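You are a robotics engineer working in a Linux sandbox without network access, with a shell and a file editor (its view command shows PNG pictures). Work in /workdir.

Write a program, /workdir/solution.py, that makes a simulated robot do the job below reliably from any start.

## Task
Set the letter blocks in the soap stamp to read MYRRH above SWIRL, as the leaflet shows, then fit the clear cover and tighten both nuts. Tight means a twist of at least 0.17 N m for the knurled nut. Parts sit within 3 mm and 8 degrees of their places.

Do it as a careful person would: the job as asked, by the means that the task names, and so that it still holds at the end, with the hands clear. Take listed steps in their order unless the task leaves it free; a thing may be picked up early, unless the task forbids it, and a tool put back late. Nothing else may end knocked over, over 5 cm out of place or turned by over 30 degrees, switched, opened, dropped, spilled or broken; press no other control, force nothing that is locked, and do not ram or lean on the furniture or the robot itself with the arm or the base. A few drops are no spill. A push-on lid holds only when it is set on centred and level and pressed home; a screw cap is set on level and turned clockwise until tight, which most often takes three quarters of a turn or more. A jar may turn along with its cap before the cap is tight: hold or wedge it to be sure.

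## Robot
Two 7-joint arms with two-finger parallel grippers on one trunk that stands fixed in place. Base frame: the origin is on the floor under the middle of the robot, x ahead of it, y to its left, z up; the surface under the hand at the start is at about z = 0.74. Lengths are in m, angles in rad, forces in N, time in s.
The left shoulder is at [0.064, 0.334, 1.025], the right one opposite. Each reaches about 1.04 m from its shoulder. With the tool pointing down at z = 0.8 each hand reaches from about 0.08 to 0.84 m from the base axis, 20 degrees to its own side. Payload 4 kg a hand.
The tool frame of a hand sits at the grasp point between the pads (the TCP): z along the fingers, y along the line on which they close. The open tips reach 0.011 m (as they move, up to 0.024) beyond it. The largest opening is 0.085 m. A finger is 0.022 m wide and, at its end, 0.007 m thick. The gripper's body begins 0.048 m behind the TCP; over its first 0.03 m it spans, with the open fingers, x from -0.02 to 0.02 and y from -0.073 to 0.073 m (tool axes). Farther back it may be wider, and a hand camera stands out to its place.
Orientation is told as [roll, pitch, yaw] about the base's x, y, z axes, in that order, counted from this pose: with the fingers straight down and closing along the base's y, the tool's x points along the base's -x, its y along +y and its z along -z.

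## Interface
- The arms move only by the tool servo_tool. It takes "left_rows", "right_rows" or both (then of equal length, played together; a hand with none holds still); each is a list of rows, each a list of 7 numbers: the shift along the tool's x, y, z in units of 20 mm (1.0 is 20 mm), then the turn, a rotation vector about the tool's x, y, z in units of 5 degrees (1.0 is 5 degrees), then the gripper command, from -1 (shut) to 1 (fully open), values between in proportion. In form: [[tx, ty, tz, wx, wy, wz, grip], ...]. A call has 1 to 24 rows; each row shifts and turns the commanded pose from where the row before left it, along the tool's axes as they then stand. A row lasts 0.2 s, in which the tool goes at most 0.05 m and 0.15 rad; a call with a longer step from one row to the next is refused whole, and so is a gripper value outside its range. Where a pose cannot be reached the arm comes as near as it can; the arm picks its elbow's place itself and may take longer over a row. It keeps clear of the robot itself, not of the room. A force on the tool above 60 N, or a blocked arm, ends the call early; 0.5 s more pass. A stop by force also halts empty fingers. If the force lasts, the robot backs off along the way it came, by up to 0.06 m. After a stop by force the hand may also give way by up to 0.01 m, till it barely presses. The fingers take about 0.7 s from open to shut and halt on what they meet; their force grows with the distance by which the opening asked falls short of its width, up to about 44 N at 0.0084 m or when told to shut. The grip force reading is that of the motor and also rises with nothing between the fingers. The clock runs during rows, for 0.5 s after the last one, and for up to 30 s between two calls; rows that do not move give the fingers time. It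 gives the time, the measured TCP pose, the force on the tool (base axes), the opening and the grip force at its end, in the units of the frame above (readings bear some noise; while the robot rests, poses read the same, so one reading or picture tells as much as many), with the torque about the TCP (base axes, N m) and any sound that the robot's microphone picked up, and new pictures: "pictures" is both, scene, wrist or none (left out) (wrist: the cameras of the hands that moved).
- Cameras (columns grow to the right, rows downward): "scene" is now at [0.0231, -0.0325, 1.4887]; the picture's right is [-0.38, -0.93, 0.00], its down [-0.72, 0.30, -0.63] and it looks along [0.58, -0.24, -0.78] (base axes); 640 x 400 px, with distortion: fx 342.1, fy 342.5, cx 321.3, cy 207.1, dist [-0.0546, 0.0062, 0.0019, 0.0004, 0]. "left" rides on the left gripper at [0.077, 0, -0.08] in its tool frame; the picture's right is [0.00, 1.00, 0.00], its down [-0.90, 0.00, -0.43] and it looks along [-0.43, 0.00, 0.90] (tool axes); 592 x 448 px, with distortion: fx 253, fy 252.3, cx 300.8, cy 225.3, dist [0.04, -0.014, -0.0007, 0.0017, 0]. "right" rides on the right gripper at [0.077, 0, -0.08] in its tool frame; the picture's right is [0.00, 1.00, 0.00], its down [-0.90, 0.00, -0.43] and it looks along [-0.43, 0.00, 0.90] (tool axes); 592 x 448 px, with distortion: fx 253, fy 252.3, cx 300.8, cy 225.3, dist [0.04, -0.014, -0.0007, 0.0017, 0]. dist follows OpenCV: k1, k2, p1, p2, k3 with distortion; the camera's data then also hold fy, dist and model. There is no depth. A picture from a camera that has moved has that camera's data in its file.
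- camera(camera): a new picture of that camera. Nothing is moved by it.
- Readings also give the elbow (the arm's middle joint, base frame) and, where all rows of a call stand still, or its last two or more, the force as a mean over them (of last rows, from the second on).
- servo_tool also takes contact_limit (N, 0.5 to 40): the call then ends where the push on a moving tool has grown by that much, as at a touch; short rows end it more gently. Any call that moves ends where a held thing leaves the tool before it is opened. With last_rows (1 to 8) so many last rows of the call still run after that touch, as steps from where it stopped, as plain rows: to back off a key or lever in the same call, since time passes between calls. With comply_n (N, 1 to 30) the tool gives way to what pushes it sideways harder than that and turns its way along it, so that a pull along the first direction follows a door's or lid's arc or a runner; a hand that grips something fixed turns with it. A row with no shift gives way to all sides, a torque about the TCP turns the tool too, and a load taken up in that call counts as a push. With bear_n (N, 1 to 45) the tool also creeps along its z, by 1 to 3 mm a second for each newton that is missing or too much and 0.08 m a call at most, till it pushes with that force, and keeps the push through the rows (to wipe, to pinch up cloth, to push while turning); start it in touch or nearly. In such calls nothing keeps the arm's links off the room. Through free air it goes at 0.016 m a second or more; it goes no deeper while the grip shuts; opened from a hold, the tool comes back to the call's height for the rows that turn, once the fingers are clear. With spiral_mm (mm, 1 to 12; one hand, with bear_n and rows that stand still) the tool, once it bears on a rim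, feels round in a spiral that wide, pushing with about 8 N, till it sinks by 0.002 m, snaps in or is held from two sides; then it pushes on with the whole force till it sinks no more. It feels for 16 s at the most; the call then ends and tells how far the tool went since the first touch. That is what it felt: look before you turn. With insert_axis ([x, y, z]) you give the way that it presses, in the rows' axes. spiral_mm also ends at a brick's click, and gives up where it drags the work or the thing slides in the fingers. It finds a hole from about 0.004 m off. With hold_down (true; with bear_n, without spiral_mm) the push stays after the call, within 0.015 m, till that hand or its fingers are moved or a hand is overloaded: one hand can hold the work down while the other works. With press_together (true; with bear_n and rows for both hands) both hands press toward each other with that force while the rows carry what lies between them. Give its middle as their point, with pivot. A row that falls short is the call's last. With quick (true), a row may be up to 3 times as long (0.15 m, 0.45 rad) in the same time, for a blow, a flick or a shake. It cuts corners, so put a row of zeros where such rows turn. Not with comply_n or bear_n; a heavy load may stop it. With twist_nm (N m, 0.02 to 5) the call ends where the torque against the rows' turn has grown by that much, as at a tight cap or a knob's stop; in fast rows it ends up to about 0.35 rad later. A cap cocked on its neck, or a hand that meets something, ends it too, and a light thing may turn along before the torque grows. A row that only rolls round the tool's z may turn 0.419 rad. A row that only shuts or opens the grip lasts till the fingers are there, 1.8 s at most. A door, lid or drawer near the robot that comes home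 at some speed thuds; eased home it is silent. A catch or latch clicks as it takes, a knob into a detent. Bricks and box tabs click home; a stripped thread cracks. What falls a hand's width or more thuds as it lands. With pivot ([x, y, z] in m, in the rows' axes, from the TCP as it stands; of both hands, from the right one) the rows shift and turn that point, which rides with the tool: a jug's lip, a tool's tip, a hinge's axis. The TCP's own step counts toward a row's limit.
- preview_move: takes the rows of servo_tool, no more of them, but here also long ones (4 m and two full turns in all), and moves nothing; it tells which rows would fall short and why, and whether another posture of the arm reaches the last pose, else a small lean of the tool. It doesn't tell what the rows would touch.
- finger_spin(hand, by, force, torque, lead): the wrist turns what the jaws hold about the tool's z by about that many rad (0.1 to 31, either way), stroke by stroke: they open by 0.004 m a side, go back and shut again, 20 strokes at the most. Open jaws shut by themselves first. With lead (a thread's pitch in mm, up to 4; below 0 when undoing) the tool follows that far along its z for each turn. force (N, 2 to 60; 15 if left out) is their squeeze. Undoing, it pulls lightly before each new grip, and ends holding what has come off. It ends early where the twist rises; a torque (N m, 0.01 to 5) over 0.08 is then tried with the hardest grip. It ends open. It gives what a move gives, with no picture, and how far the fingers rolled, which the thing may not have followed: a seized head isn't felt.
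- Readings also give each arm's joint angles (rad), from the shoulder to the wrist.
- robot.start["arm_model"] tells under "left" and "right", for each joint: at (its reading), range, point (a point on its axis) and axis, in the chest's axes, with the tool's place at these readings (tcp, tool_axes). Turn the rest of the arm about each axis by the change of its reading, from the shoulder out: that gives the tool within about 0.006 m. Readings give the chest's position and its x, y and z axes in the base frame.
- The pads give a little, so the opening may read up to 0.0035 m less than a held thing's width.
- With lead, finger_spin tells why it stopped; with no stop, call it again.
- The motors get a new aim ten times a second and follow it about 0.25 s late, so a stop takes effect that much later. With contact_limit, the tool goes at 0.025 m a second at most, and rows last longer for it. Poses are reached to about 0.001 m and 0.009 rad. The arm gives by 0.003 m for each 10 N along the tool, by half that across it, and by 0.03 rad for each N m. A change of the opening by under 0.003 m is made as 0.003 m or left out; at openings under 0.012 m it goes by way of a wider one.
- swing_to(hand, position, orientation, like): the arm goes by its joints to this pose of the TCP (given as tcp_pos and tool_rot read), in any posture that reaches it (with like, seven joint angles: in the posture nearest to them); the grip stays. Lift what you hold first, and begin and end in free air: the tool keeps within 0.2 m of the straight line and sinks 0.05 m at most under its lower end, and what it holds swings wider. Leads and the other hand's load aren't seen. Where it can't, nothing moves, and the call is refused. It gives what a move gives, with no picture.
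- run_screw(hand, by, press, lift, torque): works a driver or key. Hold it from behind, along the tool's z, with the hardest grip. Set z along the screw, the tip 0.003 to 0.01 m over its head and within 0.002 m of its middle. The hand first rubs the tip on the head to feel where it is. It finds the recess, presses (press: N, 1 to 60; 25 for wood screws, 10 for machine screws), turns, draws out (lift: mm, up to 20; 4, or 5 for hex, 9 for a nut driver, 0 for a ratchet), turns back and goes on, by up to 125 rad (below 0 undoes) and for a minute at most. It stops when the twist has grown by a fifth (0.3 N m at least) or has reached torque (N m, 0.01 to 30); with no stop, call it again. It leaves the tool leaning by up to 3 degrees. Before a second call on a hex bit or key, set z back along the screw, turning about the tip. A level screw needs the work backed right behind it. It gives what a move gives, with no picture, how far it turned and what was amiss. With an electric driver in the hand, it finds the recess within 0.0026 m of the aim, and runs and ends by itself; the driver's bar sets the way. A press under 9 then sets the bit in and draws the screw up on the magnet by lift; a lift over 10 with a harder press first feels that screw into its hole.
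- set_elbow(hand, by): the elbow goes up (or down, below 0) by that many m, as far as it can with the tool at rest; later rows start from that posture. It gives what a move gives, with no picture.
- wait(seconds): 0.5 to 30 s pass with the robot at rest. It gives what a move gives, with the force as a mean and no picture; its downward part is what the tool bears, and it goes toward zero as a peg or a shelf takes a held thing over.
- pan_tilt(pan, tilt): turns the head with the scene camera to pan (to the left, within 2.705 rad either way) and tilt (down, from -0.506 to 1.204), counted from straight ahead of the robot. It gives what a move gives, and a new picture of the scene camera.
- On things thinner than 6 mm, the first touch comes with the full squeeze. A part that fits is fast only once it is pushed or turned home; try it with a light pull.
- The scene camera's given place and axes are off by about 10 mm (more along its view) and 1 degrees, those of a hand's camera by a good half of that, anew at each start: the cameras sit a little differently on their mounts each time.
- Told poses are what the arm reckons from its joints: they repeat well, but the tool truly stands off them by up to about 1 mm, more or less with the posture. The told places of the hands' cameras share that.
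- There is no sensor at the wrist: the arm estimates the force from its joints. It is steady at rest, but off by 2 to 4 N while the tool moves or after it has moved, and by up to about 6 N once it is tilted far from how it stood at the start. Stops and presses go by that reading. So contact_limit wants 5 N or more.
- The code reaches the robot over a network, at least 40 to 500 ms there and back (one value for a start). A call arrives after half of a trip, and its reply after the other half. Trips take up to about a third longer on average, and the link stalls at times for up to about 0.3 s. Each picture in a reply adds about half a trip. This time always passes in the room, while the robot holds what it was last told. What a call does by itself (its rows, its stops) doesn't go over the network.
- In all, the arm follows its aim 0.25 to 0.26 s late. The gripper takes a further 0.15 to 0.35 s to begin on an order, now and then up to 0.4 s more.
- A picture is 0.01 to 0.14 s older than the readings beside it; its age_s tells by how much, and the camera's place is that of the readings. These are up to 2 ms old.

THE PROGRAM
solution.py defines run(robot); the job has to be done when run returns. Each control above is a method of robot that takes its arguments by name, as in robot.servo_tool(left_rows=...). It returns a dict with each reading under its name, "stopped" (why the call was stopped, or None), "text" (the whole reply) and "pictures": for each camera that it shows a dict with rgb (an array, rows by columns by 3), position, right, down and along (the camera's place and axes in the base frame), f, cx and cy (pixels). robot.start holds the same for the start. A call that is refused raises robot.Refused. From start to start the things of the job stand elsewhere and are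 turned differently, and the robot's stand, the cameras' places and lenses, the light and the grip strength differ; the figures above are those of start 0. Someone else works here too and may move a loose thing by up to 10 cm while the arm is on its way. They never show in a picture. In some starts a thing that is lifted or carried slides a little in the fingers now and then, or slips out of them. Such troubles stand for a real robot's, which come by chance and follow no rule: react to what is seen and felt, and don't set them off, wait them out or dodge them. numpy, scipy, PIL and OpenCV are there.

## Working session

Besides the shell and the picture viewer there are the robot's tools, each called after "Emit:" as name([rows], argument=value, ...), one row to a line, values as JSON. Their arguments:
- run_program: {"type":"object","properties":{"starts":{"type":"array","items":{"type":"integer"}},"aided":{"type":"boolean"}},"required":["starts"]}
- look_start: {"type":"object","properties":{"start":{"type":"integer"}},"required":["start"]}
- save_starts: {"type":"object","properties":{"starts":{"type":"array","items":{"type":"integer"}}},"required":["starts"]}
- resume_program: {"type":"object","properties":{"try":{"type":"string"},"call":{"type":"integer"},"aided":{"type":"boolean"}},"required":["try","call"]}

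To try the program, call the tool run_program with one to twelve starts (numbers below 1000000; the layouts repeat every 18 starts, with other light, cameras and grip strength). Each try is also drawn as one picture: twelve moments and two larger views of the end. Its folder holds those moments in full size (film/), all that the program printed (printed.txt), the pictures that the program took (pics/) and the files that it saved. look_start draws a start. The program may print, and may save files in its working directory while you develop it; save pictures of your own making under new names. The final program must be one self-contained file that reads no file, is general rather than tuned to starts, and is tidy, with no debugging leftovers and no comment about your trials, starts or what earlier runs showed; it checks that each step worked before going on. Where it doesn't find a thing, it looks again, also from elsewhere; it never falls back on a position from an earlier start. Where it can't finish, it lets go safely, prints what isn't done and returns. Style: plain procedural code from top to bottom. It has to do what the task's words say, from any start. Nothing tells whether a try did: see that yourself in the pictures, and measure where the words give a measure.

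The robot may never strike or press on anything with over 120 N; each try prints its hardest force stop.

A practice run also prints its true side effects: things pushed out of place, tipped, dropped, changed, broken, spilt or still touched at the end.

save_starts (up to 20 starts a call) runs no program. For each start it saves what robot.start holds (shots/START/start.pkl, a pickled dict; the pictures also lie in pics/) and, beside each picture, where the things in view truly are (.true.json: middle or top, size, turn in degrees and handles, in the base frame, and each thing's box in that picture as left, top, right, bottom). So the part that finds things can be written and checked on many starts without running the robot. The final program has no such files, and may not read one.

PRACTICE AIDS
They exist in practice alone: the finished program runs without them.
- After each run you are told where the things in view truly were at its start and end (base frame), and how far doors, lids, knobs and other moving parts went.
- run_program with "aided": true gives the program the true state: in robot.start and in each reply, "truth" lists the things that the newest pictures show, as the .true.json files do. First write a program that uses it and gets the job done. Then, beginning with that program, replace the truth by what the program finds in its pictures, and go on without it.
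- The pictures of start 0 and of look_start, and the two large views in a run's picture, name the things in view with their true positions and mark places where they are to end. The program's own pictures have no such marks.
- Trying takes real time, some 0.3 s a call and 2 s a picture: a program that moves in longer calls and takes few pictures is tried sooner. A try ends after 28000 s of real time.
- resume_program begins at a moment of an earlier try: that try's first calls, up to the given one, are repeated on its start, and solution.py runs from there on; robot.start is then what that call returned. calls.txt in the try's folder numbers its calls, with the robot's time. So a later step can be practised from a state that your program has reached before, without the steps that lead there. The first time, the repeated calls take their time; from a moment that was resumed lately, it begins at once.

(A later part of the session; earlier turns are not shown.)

View /tmp/v.png

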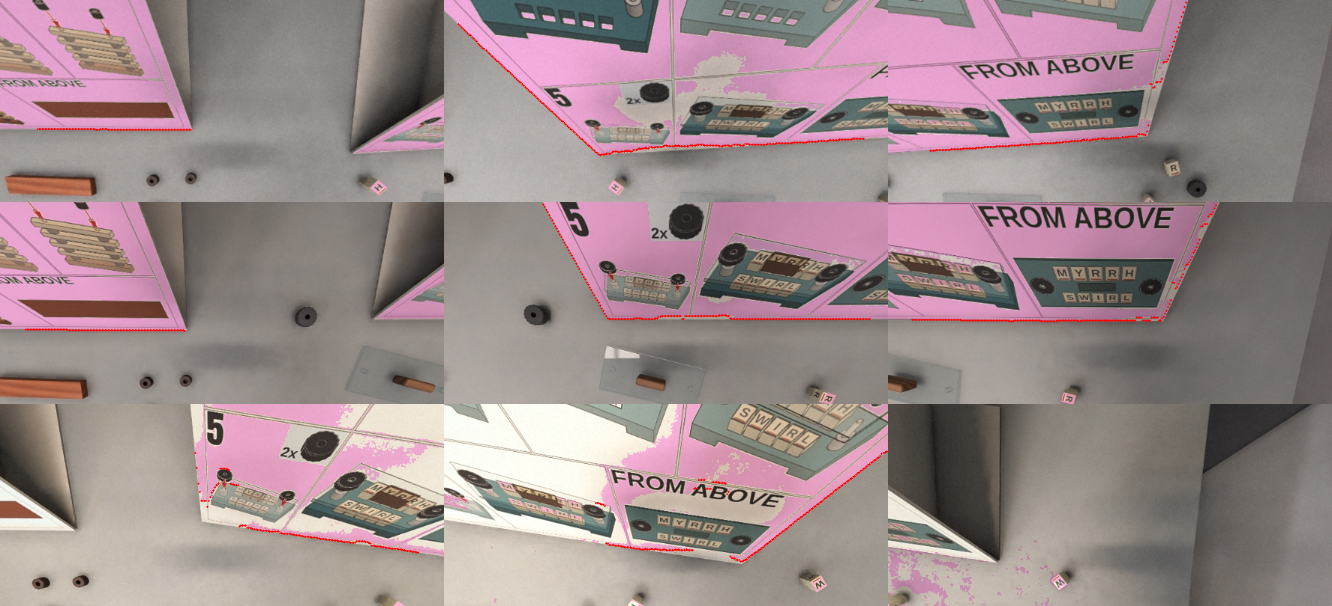

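```bash
cd /workdir; wc -l src/*.py dev/trace.py dev/drop.py; cat src/p1.py
```

```text
  360 src/p1.py
  263 src/p2.py
  176 src/p3.py
  252 src/p4.py
  181 src/p5.py
  478 src/p6.py
  280 src/p7.py
  100 dev/trace.py
   46 dev/drop.py
 2136 total
"""Sets the soap stamp to MYRRH above SWIRL, fits the clear cover and tightens both nuts.

The right hand does the work and looks with its own camera; the left hand steadies the stamp.
Lengths are in metres and angles in radians, unless a name or comment says millimetres.
A place is a pair (origin, rotation matrix) in the base frame.
"""
import functools
import itertools
import math
from collections import Counter
from types import SimpleNamespace

import cv2
import numpy as np
from scipy.ndimage import gaussian_filter1d, grey_erosion, map_coordinates
from scipy.optimize import least_squares
from scipy.spatial.transform import Rotation

MM = 0.001
UP = np.array([0.0, 0.0, 1.0])
TEXT = "MYRRHSWIRL"
TABLE, RACK_TOP, SPARE_TOP, SAFE_HEIGHT = 0.74, 0.756, 0.774, 0.81

# The stamp body: origin in the middle of its top face, x along the lines of text.
BODY_LENGTH, BODY_WIDTH, BODY_HEIGHT = 144 * MM, 70 * MM, 18 * MM
SOCKET_LENGTH, SOCKET_WIDTH = 12.4 * MM, 14.4 * MM
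SOCKETS = np.array([[(i % 5 - 2) * 16.5, 18 if i < 5 else -18, 0] for i in range(10)]) * MM
STUDS = np.array([[-58, 0, 0], [58, 0, 0]]) * MM
COLLAR_HEIGHT, STUD_HEIGHT = 16 * MM, 37 * MM
COVER_SEAT, NUT_START, NUT_SEAT = 23 * MM, 46.5 * MM, 41 * MM

# A letter block: origin in the middle of its lettered top, x along the line of text.
HEAD_LENGTH, HEAD_WIDTH, HEAD_HEIGHT, BLOCK_HEIGHT = 15 * MM, 18 * MM, 16 * MM, 28.5 * MM
SHANK_LENGTH, SHANK_WIDTH, SHANK_END = 11 * MM, 13 * MM, 27 * MM

# The letters on the blocks, spares included, each as one stroke of a pen (millimetres).
STROKES = {
    "A": [(-3.0, -2.4), (0.1, 5.0), (3.2, -2.4), (2.1, -0.3), (-2.1, -0.3)],
    "E": [(2.8, 4.6), (-2.2, 4.6), (-2.2, 1.3), (2.4, 1.3), (-2.2, 1.3), (-2.2, -2.2), (3.0, -2.2)],
    "H": [(-2.7, 4.6), (-2.7, -2.3), (-2.7, 1.3), (2.7, 1.3), (2.7, 4.6), (2.7, -2.3)],
    "I": [(0.0, 4.5), (0.0, -2.3)],
    "L": [(-2.0, 4.5), (-2.0, -2.3), (2.5, -2.3)],
    "M": [(-3.5, -2.4), (-3.2, 4.8), (0.0, -2.1), (3.2, 4.8), (3.5, -2.4)],
    "N": [(-2.7, -2.3), (-2.7, 4.7), (2.7, -2.5), (2.7, 4.6)],
    "O": [(-1.4, 4.5), (1.4, 4.5), (3.2, 2.8), (3.2, -0.6), (1.3, -2.4), (-1.3, -2.4), (-3.2, -0.6),
          (-3.2, 2.8), (-1.4, 4.5)],
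    "R": [(-2.6, -2.4), (-2.6, 4.5), (1.2, 4.5), (2.7, 3.6), (2.9, 2.1), (1.3, 0.7), (-2.6, 0.7),
          (0.5, 0.7), (2.9, -2.5)],
    "S": [(2.3, 4.0), (1.0, 4.7), (-1.3, 4.7), (-2.7, 3.6), (-2.2, 2.0), (2.3, 0.7), (2.7, -1.0),
          (1.3, -2.3), (-1.4, -2.3), (-2.9, -1.2)],
    "T": [(-2.7, 4.5), (2.7, 4.5), (0.0, 4.5), (0.0, -2.4)],
    "U": [(-2.7, 4.5), (-2.7, -1.1), (-1.2, -2.3), (1.2, -2.3), (2.7, -1.1), (2.7, 4.5)],
    "W": [(-4.7, 4.7), (-2.5, -2.6), (0.0, 4.8), (2.5, -2.6), (4.7, 4.7)],
    "Y": [(-2.7, 4.7), (0.0, 0.5), (0.0, -2.3), (0.0, 0.5), (2.7, 4.7)]}
BAR_OFFSET = 6.7 * MM

# The cover: origin in the middle of the plate's top face, x along its length.
COVER_LENGTH, COVER_WIDTH, COVER_THICKNESS = 144 * MM, 66 * MM, 6 * MM
HANDLE_LENGTH, HANDLE_WIDTH, HANDLE_HEIGHT = 38 * MM, 12 * MM, 24 * MM

# A nut: origin in the middle of its top face.
NUT_RADIUS, BOSS_RADIUS, BORE_RADIUS = 12.3 * MM, 7.5 * MM, 3 * MM
NUT_HEIGHT, KNURL_HEIGHT = 16 * MM, 11 * MM
NUT_PITCH, NUT_TORQUE = 1 * MM, 0.17

# The ways in which a fallen part can rest: how far its top leans toward x, and its turn about its own axis (degrees).
RESTS = {"block": {"face": (90, 90), "side": (90, 0), "top": (180, 0)},
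         "nut": {"cone": (46, 0), "rim": (90, 0), "top": (180, 0)},
         "cover": {}}
MATERIAL = {"block": "cream", "spare": "cream", "nut": "dim", "cover": "wood"}

LEAFLET_LEAN = math.radians(30)

FINGERS_DOWN = np.diag([-1.0, 1.0, -1.0])
CAMERA_MOUNT = [0.077, 0, -0.08]
FULL_OPENING, SPIN_SWEEP = 0.085, 2.5
UPPER_ARM, FOREARM, WRIST_TO_TCP = 0.4208, 0.3143, 0.3095

state = SimpleNamespace()


class Mishap(Exception):
    """A step went wrong and has to be begun again."""


class GiveUp(Exception):
    """The job cannot be finished."""


# ---------------------------------------------------------------- geometry

def about_z(angle):
    return Rotation.from_rotvec(angle * UP).as_matrix()


def about_y(angle):
    return Rotation.from_rotvec([0, angle, 0]).as_matrix()


def turns_round(count):
    return np.arange(count) * 2 * math.pi / count


def wrap(angle):
    return (angle + math.pi) % (2 * math.pi) - math.pi


def heading(vector):
    return math.atan2(vector[1], vector[0])


def flat_distance(a, b):
    return math.hypot(a[0] - b[0], a[1] - b[1])


def turn_between(first, second):
    return Rotation.from_matrix(second @ first.T).as_rotvec()


def to_base(place, points):
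    return place[0] + np.asarray(points) @ place[1].T


def to_local(place, points):
    return (np.asarray(points) - place[0]) @ place[1]


def within(outer, inner):
    """A place given in the axes of the place outer, as a place in the base frame."""
    return to_base(outer, inner[0]), outer[1] @ inner[1]


def inverse(place):
    return -place[0] @ place[1], place[1].T


def apart(first, second):
    """The distance and the angle between two places."""
    return np.linalg.norm(first[0] - second[0]), np.linalg.norm(turn_between(first[1], second[1]))


def level_place(x, y, z, yaw):
    return np.array([x, y, z]), about_z(yaw)


def raised(place, height):
    return place[0] + height * UP, place[1]


def drawn_back(tool, distance):
    return tool[0] - distance * tool[1][:, 2], tool[1]


def tool_frame(yaw, lean=0.0):
    """Fingers down with the camera behind them as seen along yaw; a lean above 0 lifts the camera."""
    return about_z(yaw) @ about_y(lean) @ FINGERS_DOWN


def yaw_and_lean(rotation):
    """The inverse of tool_frame."""
    return heading(rotation[:, 1]) - math.pi / 2, math.atan2(rotation[2, 0], -rotation[2, 2])


def box(xs, ys, zs):
    return np.array(list(itertools.product(xs, ys, zs)), float)


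def drum(radius, zs, sides=24):
    return np.array([[radius * math.cos(a), radius * math.sin(a), z] for a in turns_round(sides) for z in zs])


# ---------------------------------------------------------------- the arms

def height_error(hand="right"):
    """By how much the hand's position reads too high. This is known only for the right hand."""
    return UP * (state.errors[6] if hand == "right" else 0.0)


def tool_place(hand="right"):
    rotation = Rotation.from_euler("xyz", state.reading[hand + "_tool_rot"]).as_matrix()
    return state.reading[hand + "_tcp_pos"] - height_error(hand), rotation @ FINGERS_DOWN


def joints(hand):
    return np.array(state.reading[hand + "_joint angles"])


def opening(hand="right"):
    return state.reading[hand + "_width"]


def tip_reach(width):
    """How far the finger tips stand beyond the TCP at this opening."""
    return 0.0105 + math.sqrt(0.0571 ** 2 - (0.0376 - (FULL_OPENING - width) / 2) ** 2) - 0.0433


def shoulder(hand):
    return state.chest + state.arms[hand]["point"][1]


def forward_kinematics(hand, angles):
    """The tool's place, and a point on and the axis of each joint."""
    arm = state.arms[hand]
    turns = Rotation.from_rotvec(arm["axis"] * (angles - arm["at"])[:, None]).as_matrix()
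    rotation, shift, points, axes = np.eye(3), state.chest, [], []
    for turn, point, axis in zip(turns, arm["point"], arm["axis"]):
        points.append(shift + rotation @ point)
        axes.append(rotation @ axis)
        shift = shift + rotation @ (point - turn @ point)
        rotation = rotation @ turn
    place = shift + rotation @ arm["tcp"], rotation @ arm["tool_axes"].T
    return place, np.array(points), np.array(axes)


def error_and_jacobian(hand, angles, place):
    """The shift and turn that would take the tool to this place, and how each joint shifts and turns the tool."""
    reached, points, axes = forward_kinematics(hand, angles)
    return (np.r_[place[0] - reached[0], turn_between(reached[1], place[1])],
            np.vstack([np.cross(axes, reached[0] - points).T, axes.T]))


def inverse_kinematics(hand, place, swivel):
    """Elbow-up joint angles for the tool's place with joint 3 at swivel, or None."""
    wrist = place[0] - WRIST_TO_TCP * place[1][:, 2] - shoulder(hand)
    reach = np.linalg.norm(wrist)
    if not 0.24 < reach < UPPER_ARM + FOREARM - 0.008:
        return None
    bend = math.acos((reach ** 2 - UPPER_ARM ** 2 - FOREARM ** 2) / (2 * UPPER_ARM * FOREARM))
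    tilt = math.acos(wrist[2] / reach) - math.atan2(FOREARM * math.sin(bend),
                                                    UPPER_ARM + FOREARM * math.cos(bend))
    azimuth = heading(wrist) if hand == "right" else -heading(wrist)
    angles = np.array([azimuth, tilt, 0, bend, 0, max(0.3, math.pi - tilt - bend), 0])
    reached, _, axes = forward_kinematics(hand, angles)
    angles[6] = turn_between(reached[1], place[1]) @ axes[6]
    for _ in range(40):
        error, jacobian = error_and_jacobian(hand, angles, place)
        error, jacobian = np.r_[error, swivel - angles[2]], np.vstack([jacobian, np.eye(7)[2]])
        if np.abs(error).max() < 1e-4:
            return wrap(angles)
        step = np.linalg.solve(jacobian.T @ jacobian + 1e-6 * np.eye(7), jacobian.T @ error)
        angles = angles + step * min(1.0, 0.4 / np.abs(step).max())
    return None


def postures_along(places):
    """The right arm's joint angles as rows take its tool through these places: the joints turn as little as may be."""
    angles = joints("right")
    for place in places:
        for _ in range(2):
            error, jacobian = error_and_jacobian("right", angles, place)
            angles = angles + np.linalg.lstsq(jacobian, error, rcond=None)[0]
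        yield angles


def posture_ok(hand, angles, elbow_room=0.39):
    """Within the joints' ranges, with the wrist off the trunk and the elbow not out toward the shelves at the side."""
    if angles is None:
        return False
    limits = state.arms[hand]["range"]
    margin = np.array([0.1, 0.1, 0.1, 0.06, 0.15, 0.1, 0.15])
    if (angles < limits[:, 0] + margin).any() or (angles > limits[:, 1] - margin).any():
        return False
    elbow, wrist = forward_kinematics(hand, angles)[1][[3, 5]]
    return (abs(elbow[1]) < elbow_room + 1.5 * max(0.0, elbow[0] - 0.3) and abs(angles[5]) > 0.15
            and flat_distance(wrist, state.chest) > 0.29)


def wrist_stays_bent(place):
    """Whether the right wrist is far from straight at this place. Near to that, rows swing the elbow far out."""
    angles = inverse_kinematics("right", place, 0.0)
    return angles is not None and math.cos(angles[4]) * math.sin(angles[5]) > 0.15


def find_posture(hand, places):
    """Joint angles for the first of these places from which the others can be reached too."""
    for swivel in (0.3, 0.6, 0.0, 0.9, -0.3, 1.2):
        first = inverse_kinematics(hand, places[0], swivel)
        if not posture_ok(hand, first):
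            continue
        others = (inverse_kinematics(hand, place, swivel) for place in places[1:])
        if all(posture_ok(hand, q) and np.abs(q - first).max() < 1.0 for q in others):
            return first
    return None


def take_reading(reply):
    """Keeps the readings, and notices when the load has left the fingers."""
    state.reading = {**state.reading, **reply}
    if state.load and (opening() < state.load.width - 7 * MM or "left the" in (reply["stopped"] or "")):
        state.lost_at, state.load, state.aim["right"] = tool_place()[0], None, tool_place()
        raise Mishap("the part slipped out of the fingers")
    return reply


def servo(hand, rows, **options):
    rows = [[float(value) for value in row] for row in rows]
    return take_reading(state.robot.servo_tool(**{hand + "_rows": rows}, **options))


def still_row(hand):
    return [0, 0, 0, 0, 0, 0, state.grip[hand]]


def set_opening(width, hand="right"):
    state.grip[hand] = min(1.0, 2 * width / FULL_OPENING - 1)
    servo(hand, [still_row(hand)])


def rows_between(first, second, step):
    """The equal shifts and turns, each in the tool's own axes, that lead from one place to another."""
    shift = to_local(first, second[0])
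    turn = Rotation.from_matrix(first[1].T @ second[1]).as_rotvec()
    count = max(1, math.ceil(np.linalg.norm(shift) / step), math.ceil(np.linalg.norm(turn) / 0.13))
    turned = Rotation.from_rotvec(np.outer(np.arange(count) / count, turn)).as_matrix()
    return [[*(shift @ axes / count / 0.02), *(np.degrees(turn / count) / 5)] for axes in turned]


def glide(*places, hand="right", step=0.015, **options):
    """Moves the tool on straight lines through these places. True if it was not stopped."""
    rows = [row + [state.grip[hand]] for first, second in zip([state.aim[hand], *places], places)
            for row in rows_between(first, second, step)]
    for first in range(0, len(rows), 24):
        if servo(hand, rows[first:first + 24], **options)["stopped"]:
            state.aim[hand] = tool_place(hand)
            return False
    state.aim[hand] = places[-1]
    return True


def swing(hand, place, angles):
    """Goes by the joints to this place and posture. True if the tool got there."""
    orientation = Rotation.from_matrix(place[1] @ FINGERS_DOWN).as_euler("xyz")
    try:
        reply = state.robot.swing_to(hand=hand, position=(place[0] + height_error(hand)).tolist(),
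                                     orientation=orientation.tolist(), like=angles.tolist())
    except state.robot.Refused as refusal:
        log("swing refused:", refusal)
        return False
    take_reading(reply)
    arrived = np.linalg.norm(tool_place(hand)[0] - place[0]) < 0.004 and not reply["stopped"]
    state.aim[hand] = place if arrived else tool_place(hand)
    return arrived


def begin(robot):
    start = robot.start
    state.robot, state.reading = robot, dict(start)
    state.chest = np.array(start["chest position"])
    state.arms = {hand: {key: np.array(value, float) for key, value in arm.items()}
                  for hand, arm in start["arm_model"].items()}
    # The errors: the camera's shift and turn on its mount, and by how much the arm's heights read too high.
    state.errors, state.calibrated, state.camera_offsets = np.zeros(7), False, []
    state.aim = {hand: tool_place(hand) for hand in ("left", "right")}
    state.grip = {"left": 1.0, "right": 1.0}
    state.leaflets, state.things = [], []
    state.wood, state.racks = np.zeros((2, *MAP.shape[:2]), np.uint8)
    state.body, state.filled, state.covered, state.nutted = None, [], False, []
    state.load, state.lost_at, state.misses, state.looks_left = None, None, 0, 160
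```

```bash
cd /workdir; cat src/p2.py src/p3.py
```

```text
# ---------------------------------------------------------------- pictures

def aim_view(view, errors):
    """The view with the camera where it truly is, given these errors of its told place."""
    position, axes = view["told"]
    turn = Rotation.from_rotvec(errors[3:6]).as_matrix()
    return {**view, "position": position + axes @ errors[:3] - errors[6] * UP, "axes": axes @ turn}


def make_view(picture, blinds):
    """A picture with its camera and the solids that block its sight; the bare table is 1 in each colour."""
    told_axes = np.stack([picture["right"], picture["down"], picture["along"]], 1)
    view = aim_view({"rgb": picture["rgb"].astype(np.float32), "blinds": blinds,
                     "told": (np.array(picture["position"]), Rotation.from_matrix(told_axes).as_matrix()),
                     "focal": np.array([picture["f"], picture["fy"]]),
                     "centre": np.array([picture["cx"], picture["cy"]]),
                     "dist": np.array(picture["dist"], float)}, state.errors)
    pixels = project(view, plane_grid(0.24, 0.42, 0.004) + [0.55, -0.3, TABLE]).reshape(-1, 2)
    pixels = pixels[in_picture(view, pixels)].astype(int)
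    colours = view["rgb"][pixels[:, 1], pixels[:, 0]] if len(pixels) > 200 else view["rgb"].reshape(-1, 3)
    light = colours.mean(1)
    grey = (np.ptp(colours, axis=1) < 0.25 * light) & (light > 0.5 * np.percentile(light, 80))
    view["rgb"] /= np.median(colours[grey] if grey.any() else colours, axis=0).clip(1)
    return view


def look():
    """A view from the right hand, with the camera's told position brought in line with that of the tool."""
    picture = state.robot.camera(camera="right")["pictures"]["right"]
    state.camera_offsets.append(picture["position"] - to_base(tool_place(), CAMERA_MOUNT) - height_error())
    blinds = [to_base(tool_place(), solid) for solid in finger_solids(opening())]
    if flat_distance(tool_place("left")[0], tool_place()[0]) < 0.2:
        blinds += [to_base(tool_place("left"), solid) for solid in finger_solids(opening("left"))]
    if state.load:
        solids = [to_base(tool_place(), solid) for solid in state.load.solids]
        blinds += solids[:1] if state.load.thing.kind == "cover" else solids
    return make_view({**picture, "position": picture["position"] - np.median(state.camera_offsets, axis=0)}, blinds)


def project(view, points):
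    local = (np.asarray(points) - view["position"]) @ view["axes"]
    depth = np.maximum(local[..., 2], 0.005)
    x, y = local[..., 0] / depth, local[..., 1] / depth
    k1, k2, p1, p2, k3 = view["dist"]
    r2 = np.minimum(x * x + y * y, 3.0)
    radial = 1 + r2 * (k1 + r2 * (k2 + r2 * k3))
    bent = np.stack([x * radial + 2 * p1 * x * y + p2 * (r2 + 2 * x * x),
                     y * radial + 2 * p2 * x * y + p1 * (r2 + 2 * y * y)], -1)
    return bent * view["focal"] + view["centre"]


def on_level(view, pixel, z):
    """Where the ray through this pixel meets the level z."""
    bent = (np.asarray(pixel, float) - view["centre"]) / view["focal"]
    straight = cv2.undistortPoints(bent.reshape(1, 1, 2), np.eye(3), view["dist"]).ravel()
    ray = view["axes"] @ np.r_[straight, 1.0]
    return view["position"] + ray * (z - view["position"][2]) / min(ray[2], -0.05)


def in_picture(view, pixels, margin=2):
    rows, columns = view["rgb"].shape[:2]
    return ((pixels >= margin) & (pixels <= np.array([columns, rows]) - 1 - margin)).all(-1)


def sample(image, pixels):
    return map_coordinates(image, [pixels[..., 1], pixels[..., 0]], order=1, mode="nearest")


def plane_grid(half_length, half_width, cell):
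    """Points of the local x-y plane, as the pixels of a picture with x to the right and y up."""
    columns, rows = round(half_length / cell), round(half_width / cell)
    x, y = np.meshgrid(np.arange(-columns, columns + 1), np.arange(rows, -rows - 1, -1))
    return np.stack([x, y, 0 * x], -1) * cell


def remap(image, pixels):
    return cv2.remap(image, pixels.astype(np.float32), None, cv2.INTER_LINEAR)


def rectify(view, image, points):
    return remap(image, project(view, points))


def smooth(image, sigma):
    return cv2.GaussianBlur(image.astype(np.float32), (0, 0), sigma)


def closed(image, size):
    """The image with its dark gaps, up to this many pixels wide, filled in."""
    return cv2.morphologyEx(image, cv2.MORPH_CLOSE, np.ones((size, size), np.uint8))


def tealness(view):
    red, green, blue = cv2.split(view["rgb"])
    return smooth((green + blue) / 2 - red, 0.7)


def materials(view):
    """For each material, how much each pixel looks like it, from 0 to 1."""
    if "materials" not in view:
        red, green, blue = cv2.split(smooth(view["rgb"], 0.8))
        light = (red + green + blue) / 3
        warm, ruddy = (red - blue) / (light + 0.1), (red - green) / (light + 0.1)
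        grey = ramp(-np.abs(warm), -0.09, -0.05) * ramp(light, 0.45, 0.6) + 1e-3
        relative = light * smooth(grey, 18) / smooth(grey * light, 18).clip(1e-4)
        around = closed(np.minimum(light, 1.1), 61) + 1e-3
        wood = ramp(ruddy, 0.12, 0.3) * ramp(warm, 0.2, 0.4)
        sallow = ramp(warm - 1.2 * ruddy, 0.03, 0.09) * ramp(warm, 0.07, 0.15) * ramp(light, 0.2, 0.3)
        bright = ramp(relative, 1.12, 1.28) * ramp(warm, -0.16, -0.11)
        neutral = ramp(-np.maximum(np.abs(warm), np.abs(ruddy)), -0.2, -0.12)
        view["materials"] = {
            "teal": ramp(-warm, 0.15, 0.35) * ramp(light, 0.1, 0.2),
            "wood": wood,
            "cream": closed(np.maximum(sallow, bright) * ramp(-ruddy, -0.16, -0.1), 9),
            "dark": ramp(-light / around, -0.7, -0.6) * neutral,
            "dim": ramp(-light / around, -0.84, -0.76) * neutral,
            "darkness": -np.log(view["rgb"].mean(2) + 0.15),
            "paper": ramp(light, 1.0, 1.2) * ramp(warm, 0.0, 0.03) * ramp(-warm, -0.2, -0.14)}
    return view["materials"]


def ramp(values, low, high):
    return ((values - low) / (high - low)).clip(0, 1)


def finger_solids(width):
    """Convex pieces, in the tool frame, that enclose the fingers."""
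    tip, inner = tip_reach(width), width / 2
    pad = box((-0.0115, 0.0115), (inner, inner + 0.009), (tip - 0.038, tip))
    link = np.vstack([box((-0.016, 0.016), (inner, inner + 0.024), (tip - 0.05, tip - 0.033)),
                      box((-0.02, 0.02), (0.003, 0.075), (-0.06,))])
    return [pad, link, pad * [1, -1, 1], link * [1, -1, 1]]


def solids_mask(view, solids, grow=0):
    """The pixels that these convex solids cover."""
    mask = np.zeros(view["rgb"].shape[:2], np.uint8)
    for solid in solids:
        corners = np.round(project(view, solid).clip(-3000, 3000) * 8).astype(np.int32)
        cv2.fillConvexPoly(mask, cv2.convexHull(corners), 1, shift=3)
    return cv2.dilate(mask, np.ones((2 * grow + 1,) * 2, np.uint8))


def hidden_mask(view, solids=()):
    """The pixels behind the fingers, their load or these solids."""
    return solids_mask(view, view["blinds"], 4) | solids_mask(view, solids, 2)


# ---------------------------------------------------------------- fitting outlines to edges

def polygon_marks(corners, spacing, gap=0.0):
    """Points along a closed polygon, gap away from its corners, and its direction at each."""
    points, directions = [], []
    for first, second in zip(corners, np.roll(corners, -1, axis=0)):
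        length = np.linalg.norm(second - first)
        count = max(1, round((length - 2 * gap) / spacing))
        along = gap + (np.arange(count) + 0.5) / count * (length - 2 * gap)
        points.append(first + along[:, None] * (second - first) / length)
        directions.append(np.tile((second - first) / length, (count, 1)))
    return np.vstack(points), np.vstack(directions)


def rectangle(length, width):
    return np.array([[1, 1, 0], [-1, 1, 0], [-1, -1, 0], [1, -1, 0]]) * [length / 2, width / 2, 0]


def join_marks(marks):
    return tuple(np.vstack(part) for part in zip(*marks))


def find_edges(view, image, place, marks, reach, hidden, least_step):
    """For each visible mark, the steepest rise toward its left within reach pixels.

    Gives the marks that have one, its pixel and the normal there, and how many were visible.
    """
    points, directions = marks
    pixels = project(view, to_base(place, points))
    tangents = project(view, to_base(place, points + 1e-4 * directions)) - pixels
    normals = tangents[:, ::-1] * [1, -1] / np.linalg.norm(tangents, axis=1, keepdims=True).clip(1e-9)
    visible = in_picture(view, pixels, reach + 2) & (sample(hidden, pixels) == 0)
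    offsets = np.arange(-reach - 0.75, reach + 0.76, 0.25)
    profiles = sample(image, pixels[:, None] + offsets[:, None] * normals[:, None])
    slopes = profiles[:, 6:] - profiles[:, :-6]
    best = slopes.argmax(1)
    found = visible & (best > 0) & (best < slopes.shape[1] - 1) & (slopes.max(1) > least_step)
    near = np.abs(np.arange(slopes.shape[1]) - best[:, None]) <= 4
    weights = (slopes - 0.7 * slopes.max(1, keepdims=True)).clip(0) * near + 1e-12
    shifts = weights @ offsets[3:-3] / weights.sum(1)
    seen = pixels + shifts[:, None] * normals
    return (points[found], seen[found], normals[found]), int(visible.sum())


def edge_errors(view, place, edges):
    points, seen, normals = edges
    return ((project(view, to_base(place, points)) - seen) * normals).sum(1)


def solve(errors, guess, scale=0.4):
    return least_squares(errors, guess, loss="soft_l1", f_scale=scale, x_scale="jac", max_nfev=30).x


# ---------------------------------------------------------------- the stamp body

def block_solids(place):
    head = box((-HEAD_LENGTH / 2, HEAD_LENGTH / 2), (-HEAD_WIDTH / 2, HEAD_WIDTH / 2), (0, -HEAD_HEIGHT))
    shank = box((-SHANK_LENGTH / 2, SHANK_LENGTH / 2), (-SHANK_WIDTH / 2, SHANK_WIDTH / 2),
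                (-HEAD_HEIGHT, -SHANK_END))
    return [to_base(place, head), to_base(place, shank)]


def seat_place(body, slot):
    return to_base(body, SOCKETS[slot] + HEAD_HEIGHT * UP), body[1]


def cover_place(body):
    return raised(body, COVER_SEAT)


def nut_place(body, end, height=NUT_SEAT):
    return to_base(body, STUDS[end] + height * UP), body[1]


def body_marks():
    socket = rectangle(SOCKET_LENGTH, SOCKET_WIDTH)[::-1]
    marks = [polygon_marks(socket + SOCKETS[slot], 2.5 * MM, 1.5 * MM)
             for slot in range(len(TEXT)) if slot not in state.filled]
    return join_marks(marks + [polygon_marks(rectangle(BODY_LENGTH, BODY_WIDTH), 3 * MM, 3 * MM)])


def body_slab(body, depth):
    return to_base(body, box((-BODY_LENGTH / 2, BODY_LENGTH / 2), (-BODY_WIDTH / 2, BODY_WIDTH / 2), (0, -depth)))


def stud_solids(body):
    parts = drum(7.5 * MM, (0, COLLAR_HEIGHT), 12), drum(3 * MM, (COLLAR_HEIGHT, STUD_HEIGHT), 8)
    return [to_base(body, stud + part) for stud in STUDS for part in parts]


def body_solids(body):
    """What stands up from the body's top face and cannot be seen through."""
    solids = [block_solids(seat_place(body, slot))[0] for slot in state.filled] + stud_solids(body)
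    if state.covered:
        solids.append(cover_solids(cover_place(body))[0])
    return solids + [nut_solids(nut_place(body, end))[0] for end in state.nutted]


def fit_body(view, guess):
    """Refines the body's place on its edges. Gives the place, the share that fits, and the edges."""
    teal, marks = tealness(view), body_marks()
    values = np.r_[guess[0], heading(guess[1][:, 0])]
    height_weight = 1e5 if state.calibrated else 1.0
    for reach in (5, 3, 2, 1.5):
        body = level_place(*values)
        hidden = hidden_mask(view, body_solids(body))
        edges, visible = find_edges(view, teal, body, marks, reach, hidden, 0.02)
        if len(edges[0]) < 30:
            return guess, 0.0, edges
        values = solve(lambda v: np.r_[edge_errors(view, level_place(*v), edges),
                                       height_weight * (v[2] - guess[0][2])], values)
    body = level_place(*values)
    return body, (np.abs(edge_errors(view, body, edges)) < 0.8).sum() / visible, edges


# ---------------------------------------------------------------- matching shapes

def peak_offset(before, peak, after):
    """Where a parabola through three evenly spaced values peaks, from the middle one."""
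    bend = before - 2 * peak + after
    return float(np.clip((before - after) / (2 * bend), -0.5, 0.5)) if bend < 0 else 0.0


def best_match(view, image, pattern, guess, reach, turns, cell):
    """Shifts and turns a pattern on its level. Gives the best correlation and the place for it.

    pattern(place) draws the thing as seen from above in its own axes, with pixels of size cell.
    """
    results = []
    for turn in turns:
        place = guess[0], about_z(turn) @ guess[1]
        drawing = pattern(place)
        steps = round(reach / cell)
        grid = plane_grid((drawing.shape[1] // 2 + steps) * cell, (drawing.shape[0] // 2 + steps) * cell, cell)
        scores = cv2.matchTemplate(rectify(view, image, to_base(place, grid)), drawing, cv2.TM_CCOEFF_NORMED)
        row, column = np.unravel_index(scores.argmax(), scores.shape)
        padded = np.pad(scores, 1, mode="reflect")
        x = column - steps + peak_offset(*padded[row + 1, column:column + 3])
        y = steps - row - peak_offset(*padded[row:row + 3, column + 1])
        results.append((float(scores.max()), to_base(place, [x * cell, y * cell, 0])))
    scores = [score for score, _ in results]
    best = int(np.argmax(scores))
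    between = peak_offset(*scores[best - 1:best + 2]) if 0 < best < len(turns) - 1 else 0.0
    turn = np.interp(best + between, range(len(turns)), turns)
    return scores[best], (results[best][1], about_z(turn) @ guess[1])


def silhouette(view, place, parts, half_length, half_width, cell):
    """Convex parts, each with its shade, drawn where the camera sees them on the level of place."""
    canvas = np.zeros(plane_grid(half_length, half_width, cell).shape[:2], np.uint8)
    middle = np.array(canvas.shape[::-1]) // 2
    eye = to_local(place, view["position"])
    for solid, shade in parts:
        rays = to_local(place, solid) - eye
        flat = eye[:2] - rays[:, :2] * eye[2] / np.minimum(rays[:, 2:], -0.01)
        corners = np.round((flat * [1, -1] / cell + middle) * 16).astype(np.int32)
        cv2.fillConvexPoly(canvas, cv2.convexHull(corners), 255 * shade, cv2.LINE_AA, 4)
    return smooth(canvas / 255, 1.0)


def patches(view, material, level, least_area, most_area, known=()):
    """The patches of a material that have such an area, as places on this level with x along their length.

    What lies behind the known solids is left out.
    """
    cell = 1.5 * MM
    below = np.r_[on_level(view, view["centre"] - [0, 60], level)[:2], level]
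    half = min(0.32, 1.3 * (view["position"][2] - level))
    grid = plane_grid(half, half, cell) + below
    mask = (rectify(view, materials(view)[material] * (1 - hidden_mask(view, known)), grid) > 0.5).astype(np.uint8)
    mask = cv2.morphologyEx(closed(mask, 3), cv2.MORPH_OPEN, np.ones((3, 3), np.uint8))
    _, labels, stats, _ = cv2.connectedComponentsWithStats(mask)
    found = [grid[labels == label] for label in range(1, len(stats))
             if least_area < stats[label, 4] * cell ** 2 < most_area]
    return [(points.mean(0), about_z(heading(np.linalg.eigh(np.cov(points.T))[1][:, 2])))
            for points in found if not behind_leaflet(view, points.mean(0))]


def fully_seen(view, solids):
    """Whether these solids lie within the picture, and not behind the fingers."""
    inside = in_picture(view, project(view, np.vstack(solids))).all()
    return inside and not (solids_mask(view, solids) & hidden_mask(view)).any()


# ---------------------------------------------------------------- the leaflets

def paper_rim(view):
    """Points of the table's level along the lower rim of the paper that hangs into the picture."""
    paper = closed((materials(view)["paper"] > 0.5).astype(np.uint8), 7)
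    _, labels, stats, _ = cv2.connectedComponentsWithStats(paper)
    paper = np.isin(labels, 1 + np.flatnonzero((stats[1:, 1] < 3) & (stats[1:, 4] > 400)))
    rim = [on_level(view, (column, np.flatnonzero(paper[:, column])[-1] + 1), TABLE)
           for column in range(0, paper.shape[1], 2) if paper[:, column].any()]
    return [point for point in rim if abs(point[1] - view["position"][1]) < 0.27]


def find_leaflets(views):
    """Each leaflet as the place of the middle of its foot, with x outward, and its half length."""
    points, leaflets = np.array([point for view in views for point in paper_rim(view)]), []
    while len(points) > 12:
        lines = []
        for angle in np.radians(np.arange(-12, 12.1, 0.5)):
            depths = points @ about_z(angle)[:, 0]
            near = np.abs(depths[:, None] - depths) < 3 * MM
            lines.append((near.sum(1).max(), angle, near[near.sum(1).argmax()]))
        _, angle, on_line = max(lines, key=lambda line: line[0])
        local = points @ about_z(angle)
        along = np.sort(local[on_line, 1])
        run = max(np.split(along, np.flatnonzero(np.diff(along) > 0.05) + 1), key=len)
        if len(run) < 12 or run[-1] - run[0] < 0.03:
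            break
        middle = about_z(angle) @ [np.median(local[on_line, 0]), (run[0] + run[-1]) / 2, TABLE]
        leaflets.append(((middle, about_z(angle)), (run[-1] - run[0]) / 2))
        points = points[(local[:, 1] < run[0] - 0.09) | (local[:, 1] > run[-1] + 0.09)]
    return leaflets


def leaflet_clearance(points):
    """How far each point stays from the leaning leaflets; below 0 it lies behind one."""
    clearance = np.ones(len(points))
    for foot, half_length in state.leaflets:
        x, y, z = to_local(foot, points).T
        ahead = z * math.sin(LEAFLET_LEAN) - x * math.cos(LEAFLET_LEAN)
        clearance = np.minimum(clearance, np.maximum(ahead, np.abs(y) - half_length))
    return clearance


def behind_leaflet(view, point):
    """Whether the ray to this point meets a leaflet, so that what it shows is only printed."""
    ray = (point - view["position"]) * (view["position"][2] - TABLE) / (view["position"][2] - point[2])
    return (leaflet_clearance(view["position"] + np.linspace(0, 1, 30)[:, None] * ray) < 0).any()


# ---------------------------------------------------------------- finding the body, and the camera by it

def body_parts(body):
    sockets = [to_base(body, rectangle(SOCKET_LENGTH, SOCKET_WIDTH) + socket) for socket in SOCKETS]
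    return [(body_slab(body, 12 * MM), 1)] + [(solid, 0) for solid in sockets + body_solids(body)]


def match_body(view, guess, reach, turns):
    """Looks for the body around a guess. Gives its place, the share of its edges that fit, and these."""
    teal = materials(view)["teal"]
    for cell, reach, turns in ((2 * MM, reach, turns), (1 * MM, 4 * MM, range(-6, 7, 2))):
        _, guess = best_match(view, teal, lambda place: silhouette(
            view, place, body_parts(place), 0.088, 0.052, cell), guess, reach, np.radians(turns), cell)
    return fit_body(view, right_way_round(view, guess))


def right_way_round(view, body):
    """The body's two ends are alike: the blocks that are set tell which is which, else its last place."""
    def fitness(place):
        reads = [match_face(view, seat_place(place, slot), TEXT[slot], 2 * MM, [0])[0] for slot in state.filled]
        kept = place[1][:, 0] @ state.body[1][:, 0] > 0 if state.body else 0
        return sum(read > 0.78 for read in reads) + kept / 2

    return max((body, (body[0], about_z(math.pi) @ body[1])), key=fitness)


def find_body(views):
    """The body's place in the view that shows it best, or None."""
    best, most = None, 50
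    for view in views:
        for patch in patches(view, "teal", TABLE + BODY_HEIGHT, 0.002, 0.02):
            body, share, edges = match_body(view, patch, 0.03, range(0, 360 if state.filled else 180, 8))
            if share > 0.45 and share * len(edges[0]) > most and in_range(view, body[0]):
                best, most = body, share * len(edges[0])
    return best


def calibrate(views, body):
    """Finds the errors and the body's place that best explain these views of it. True if they do it well."""
    fits = [match_body(view, body, 0.02, range(-9, 10, 3)) for view in views]
    seen = [(view, edges) for view, (_, share, edges) in zip(views, fits) if share > 0.5]
    if len(seen) < 3:
        return False

    def place_of(values):
        return level_place(values[7], values[8], TABLE + BODY_HEIGHT, values[9])

    def misfits(values):
        parts = [edge_errors(aim_view(view, values), place_of(values), edges) for view, edges in seen]
        return np.concatenate(parts + [values[:3] / 0.006, values[3:6] / 0.01, values[6:7] / 0.001])

    values = solve(misfits, np.r_[state.errors, body[0][:2], heading(body[1][:, 0])], scale=1.0)
    log("calibrate", len(seen), np.median(np.abs(misfits(values))).round(2))
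    if np.median(np.abs(misfits(values))) < 0.5:
        state.errors, state.body, state.calibrated = values[:7], place_of(values), True
    return state.calibrated
```

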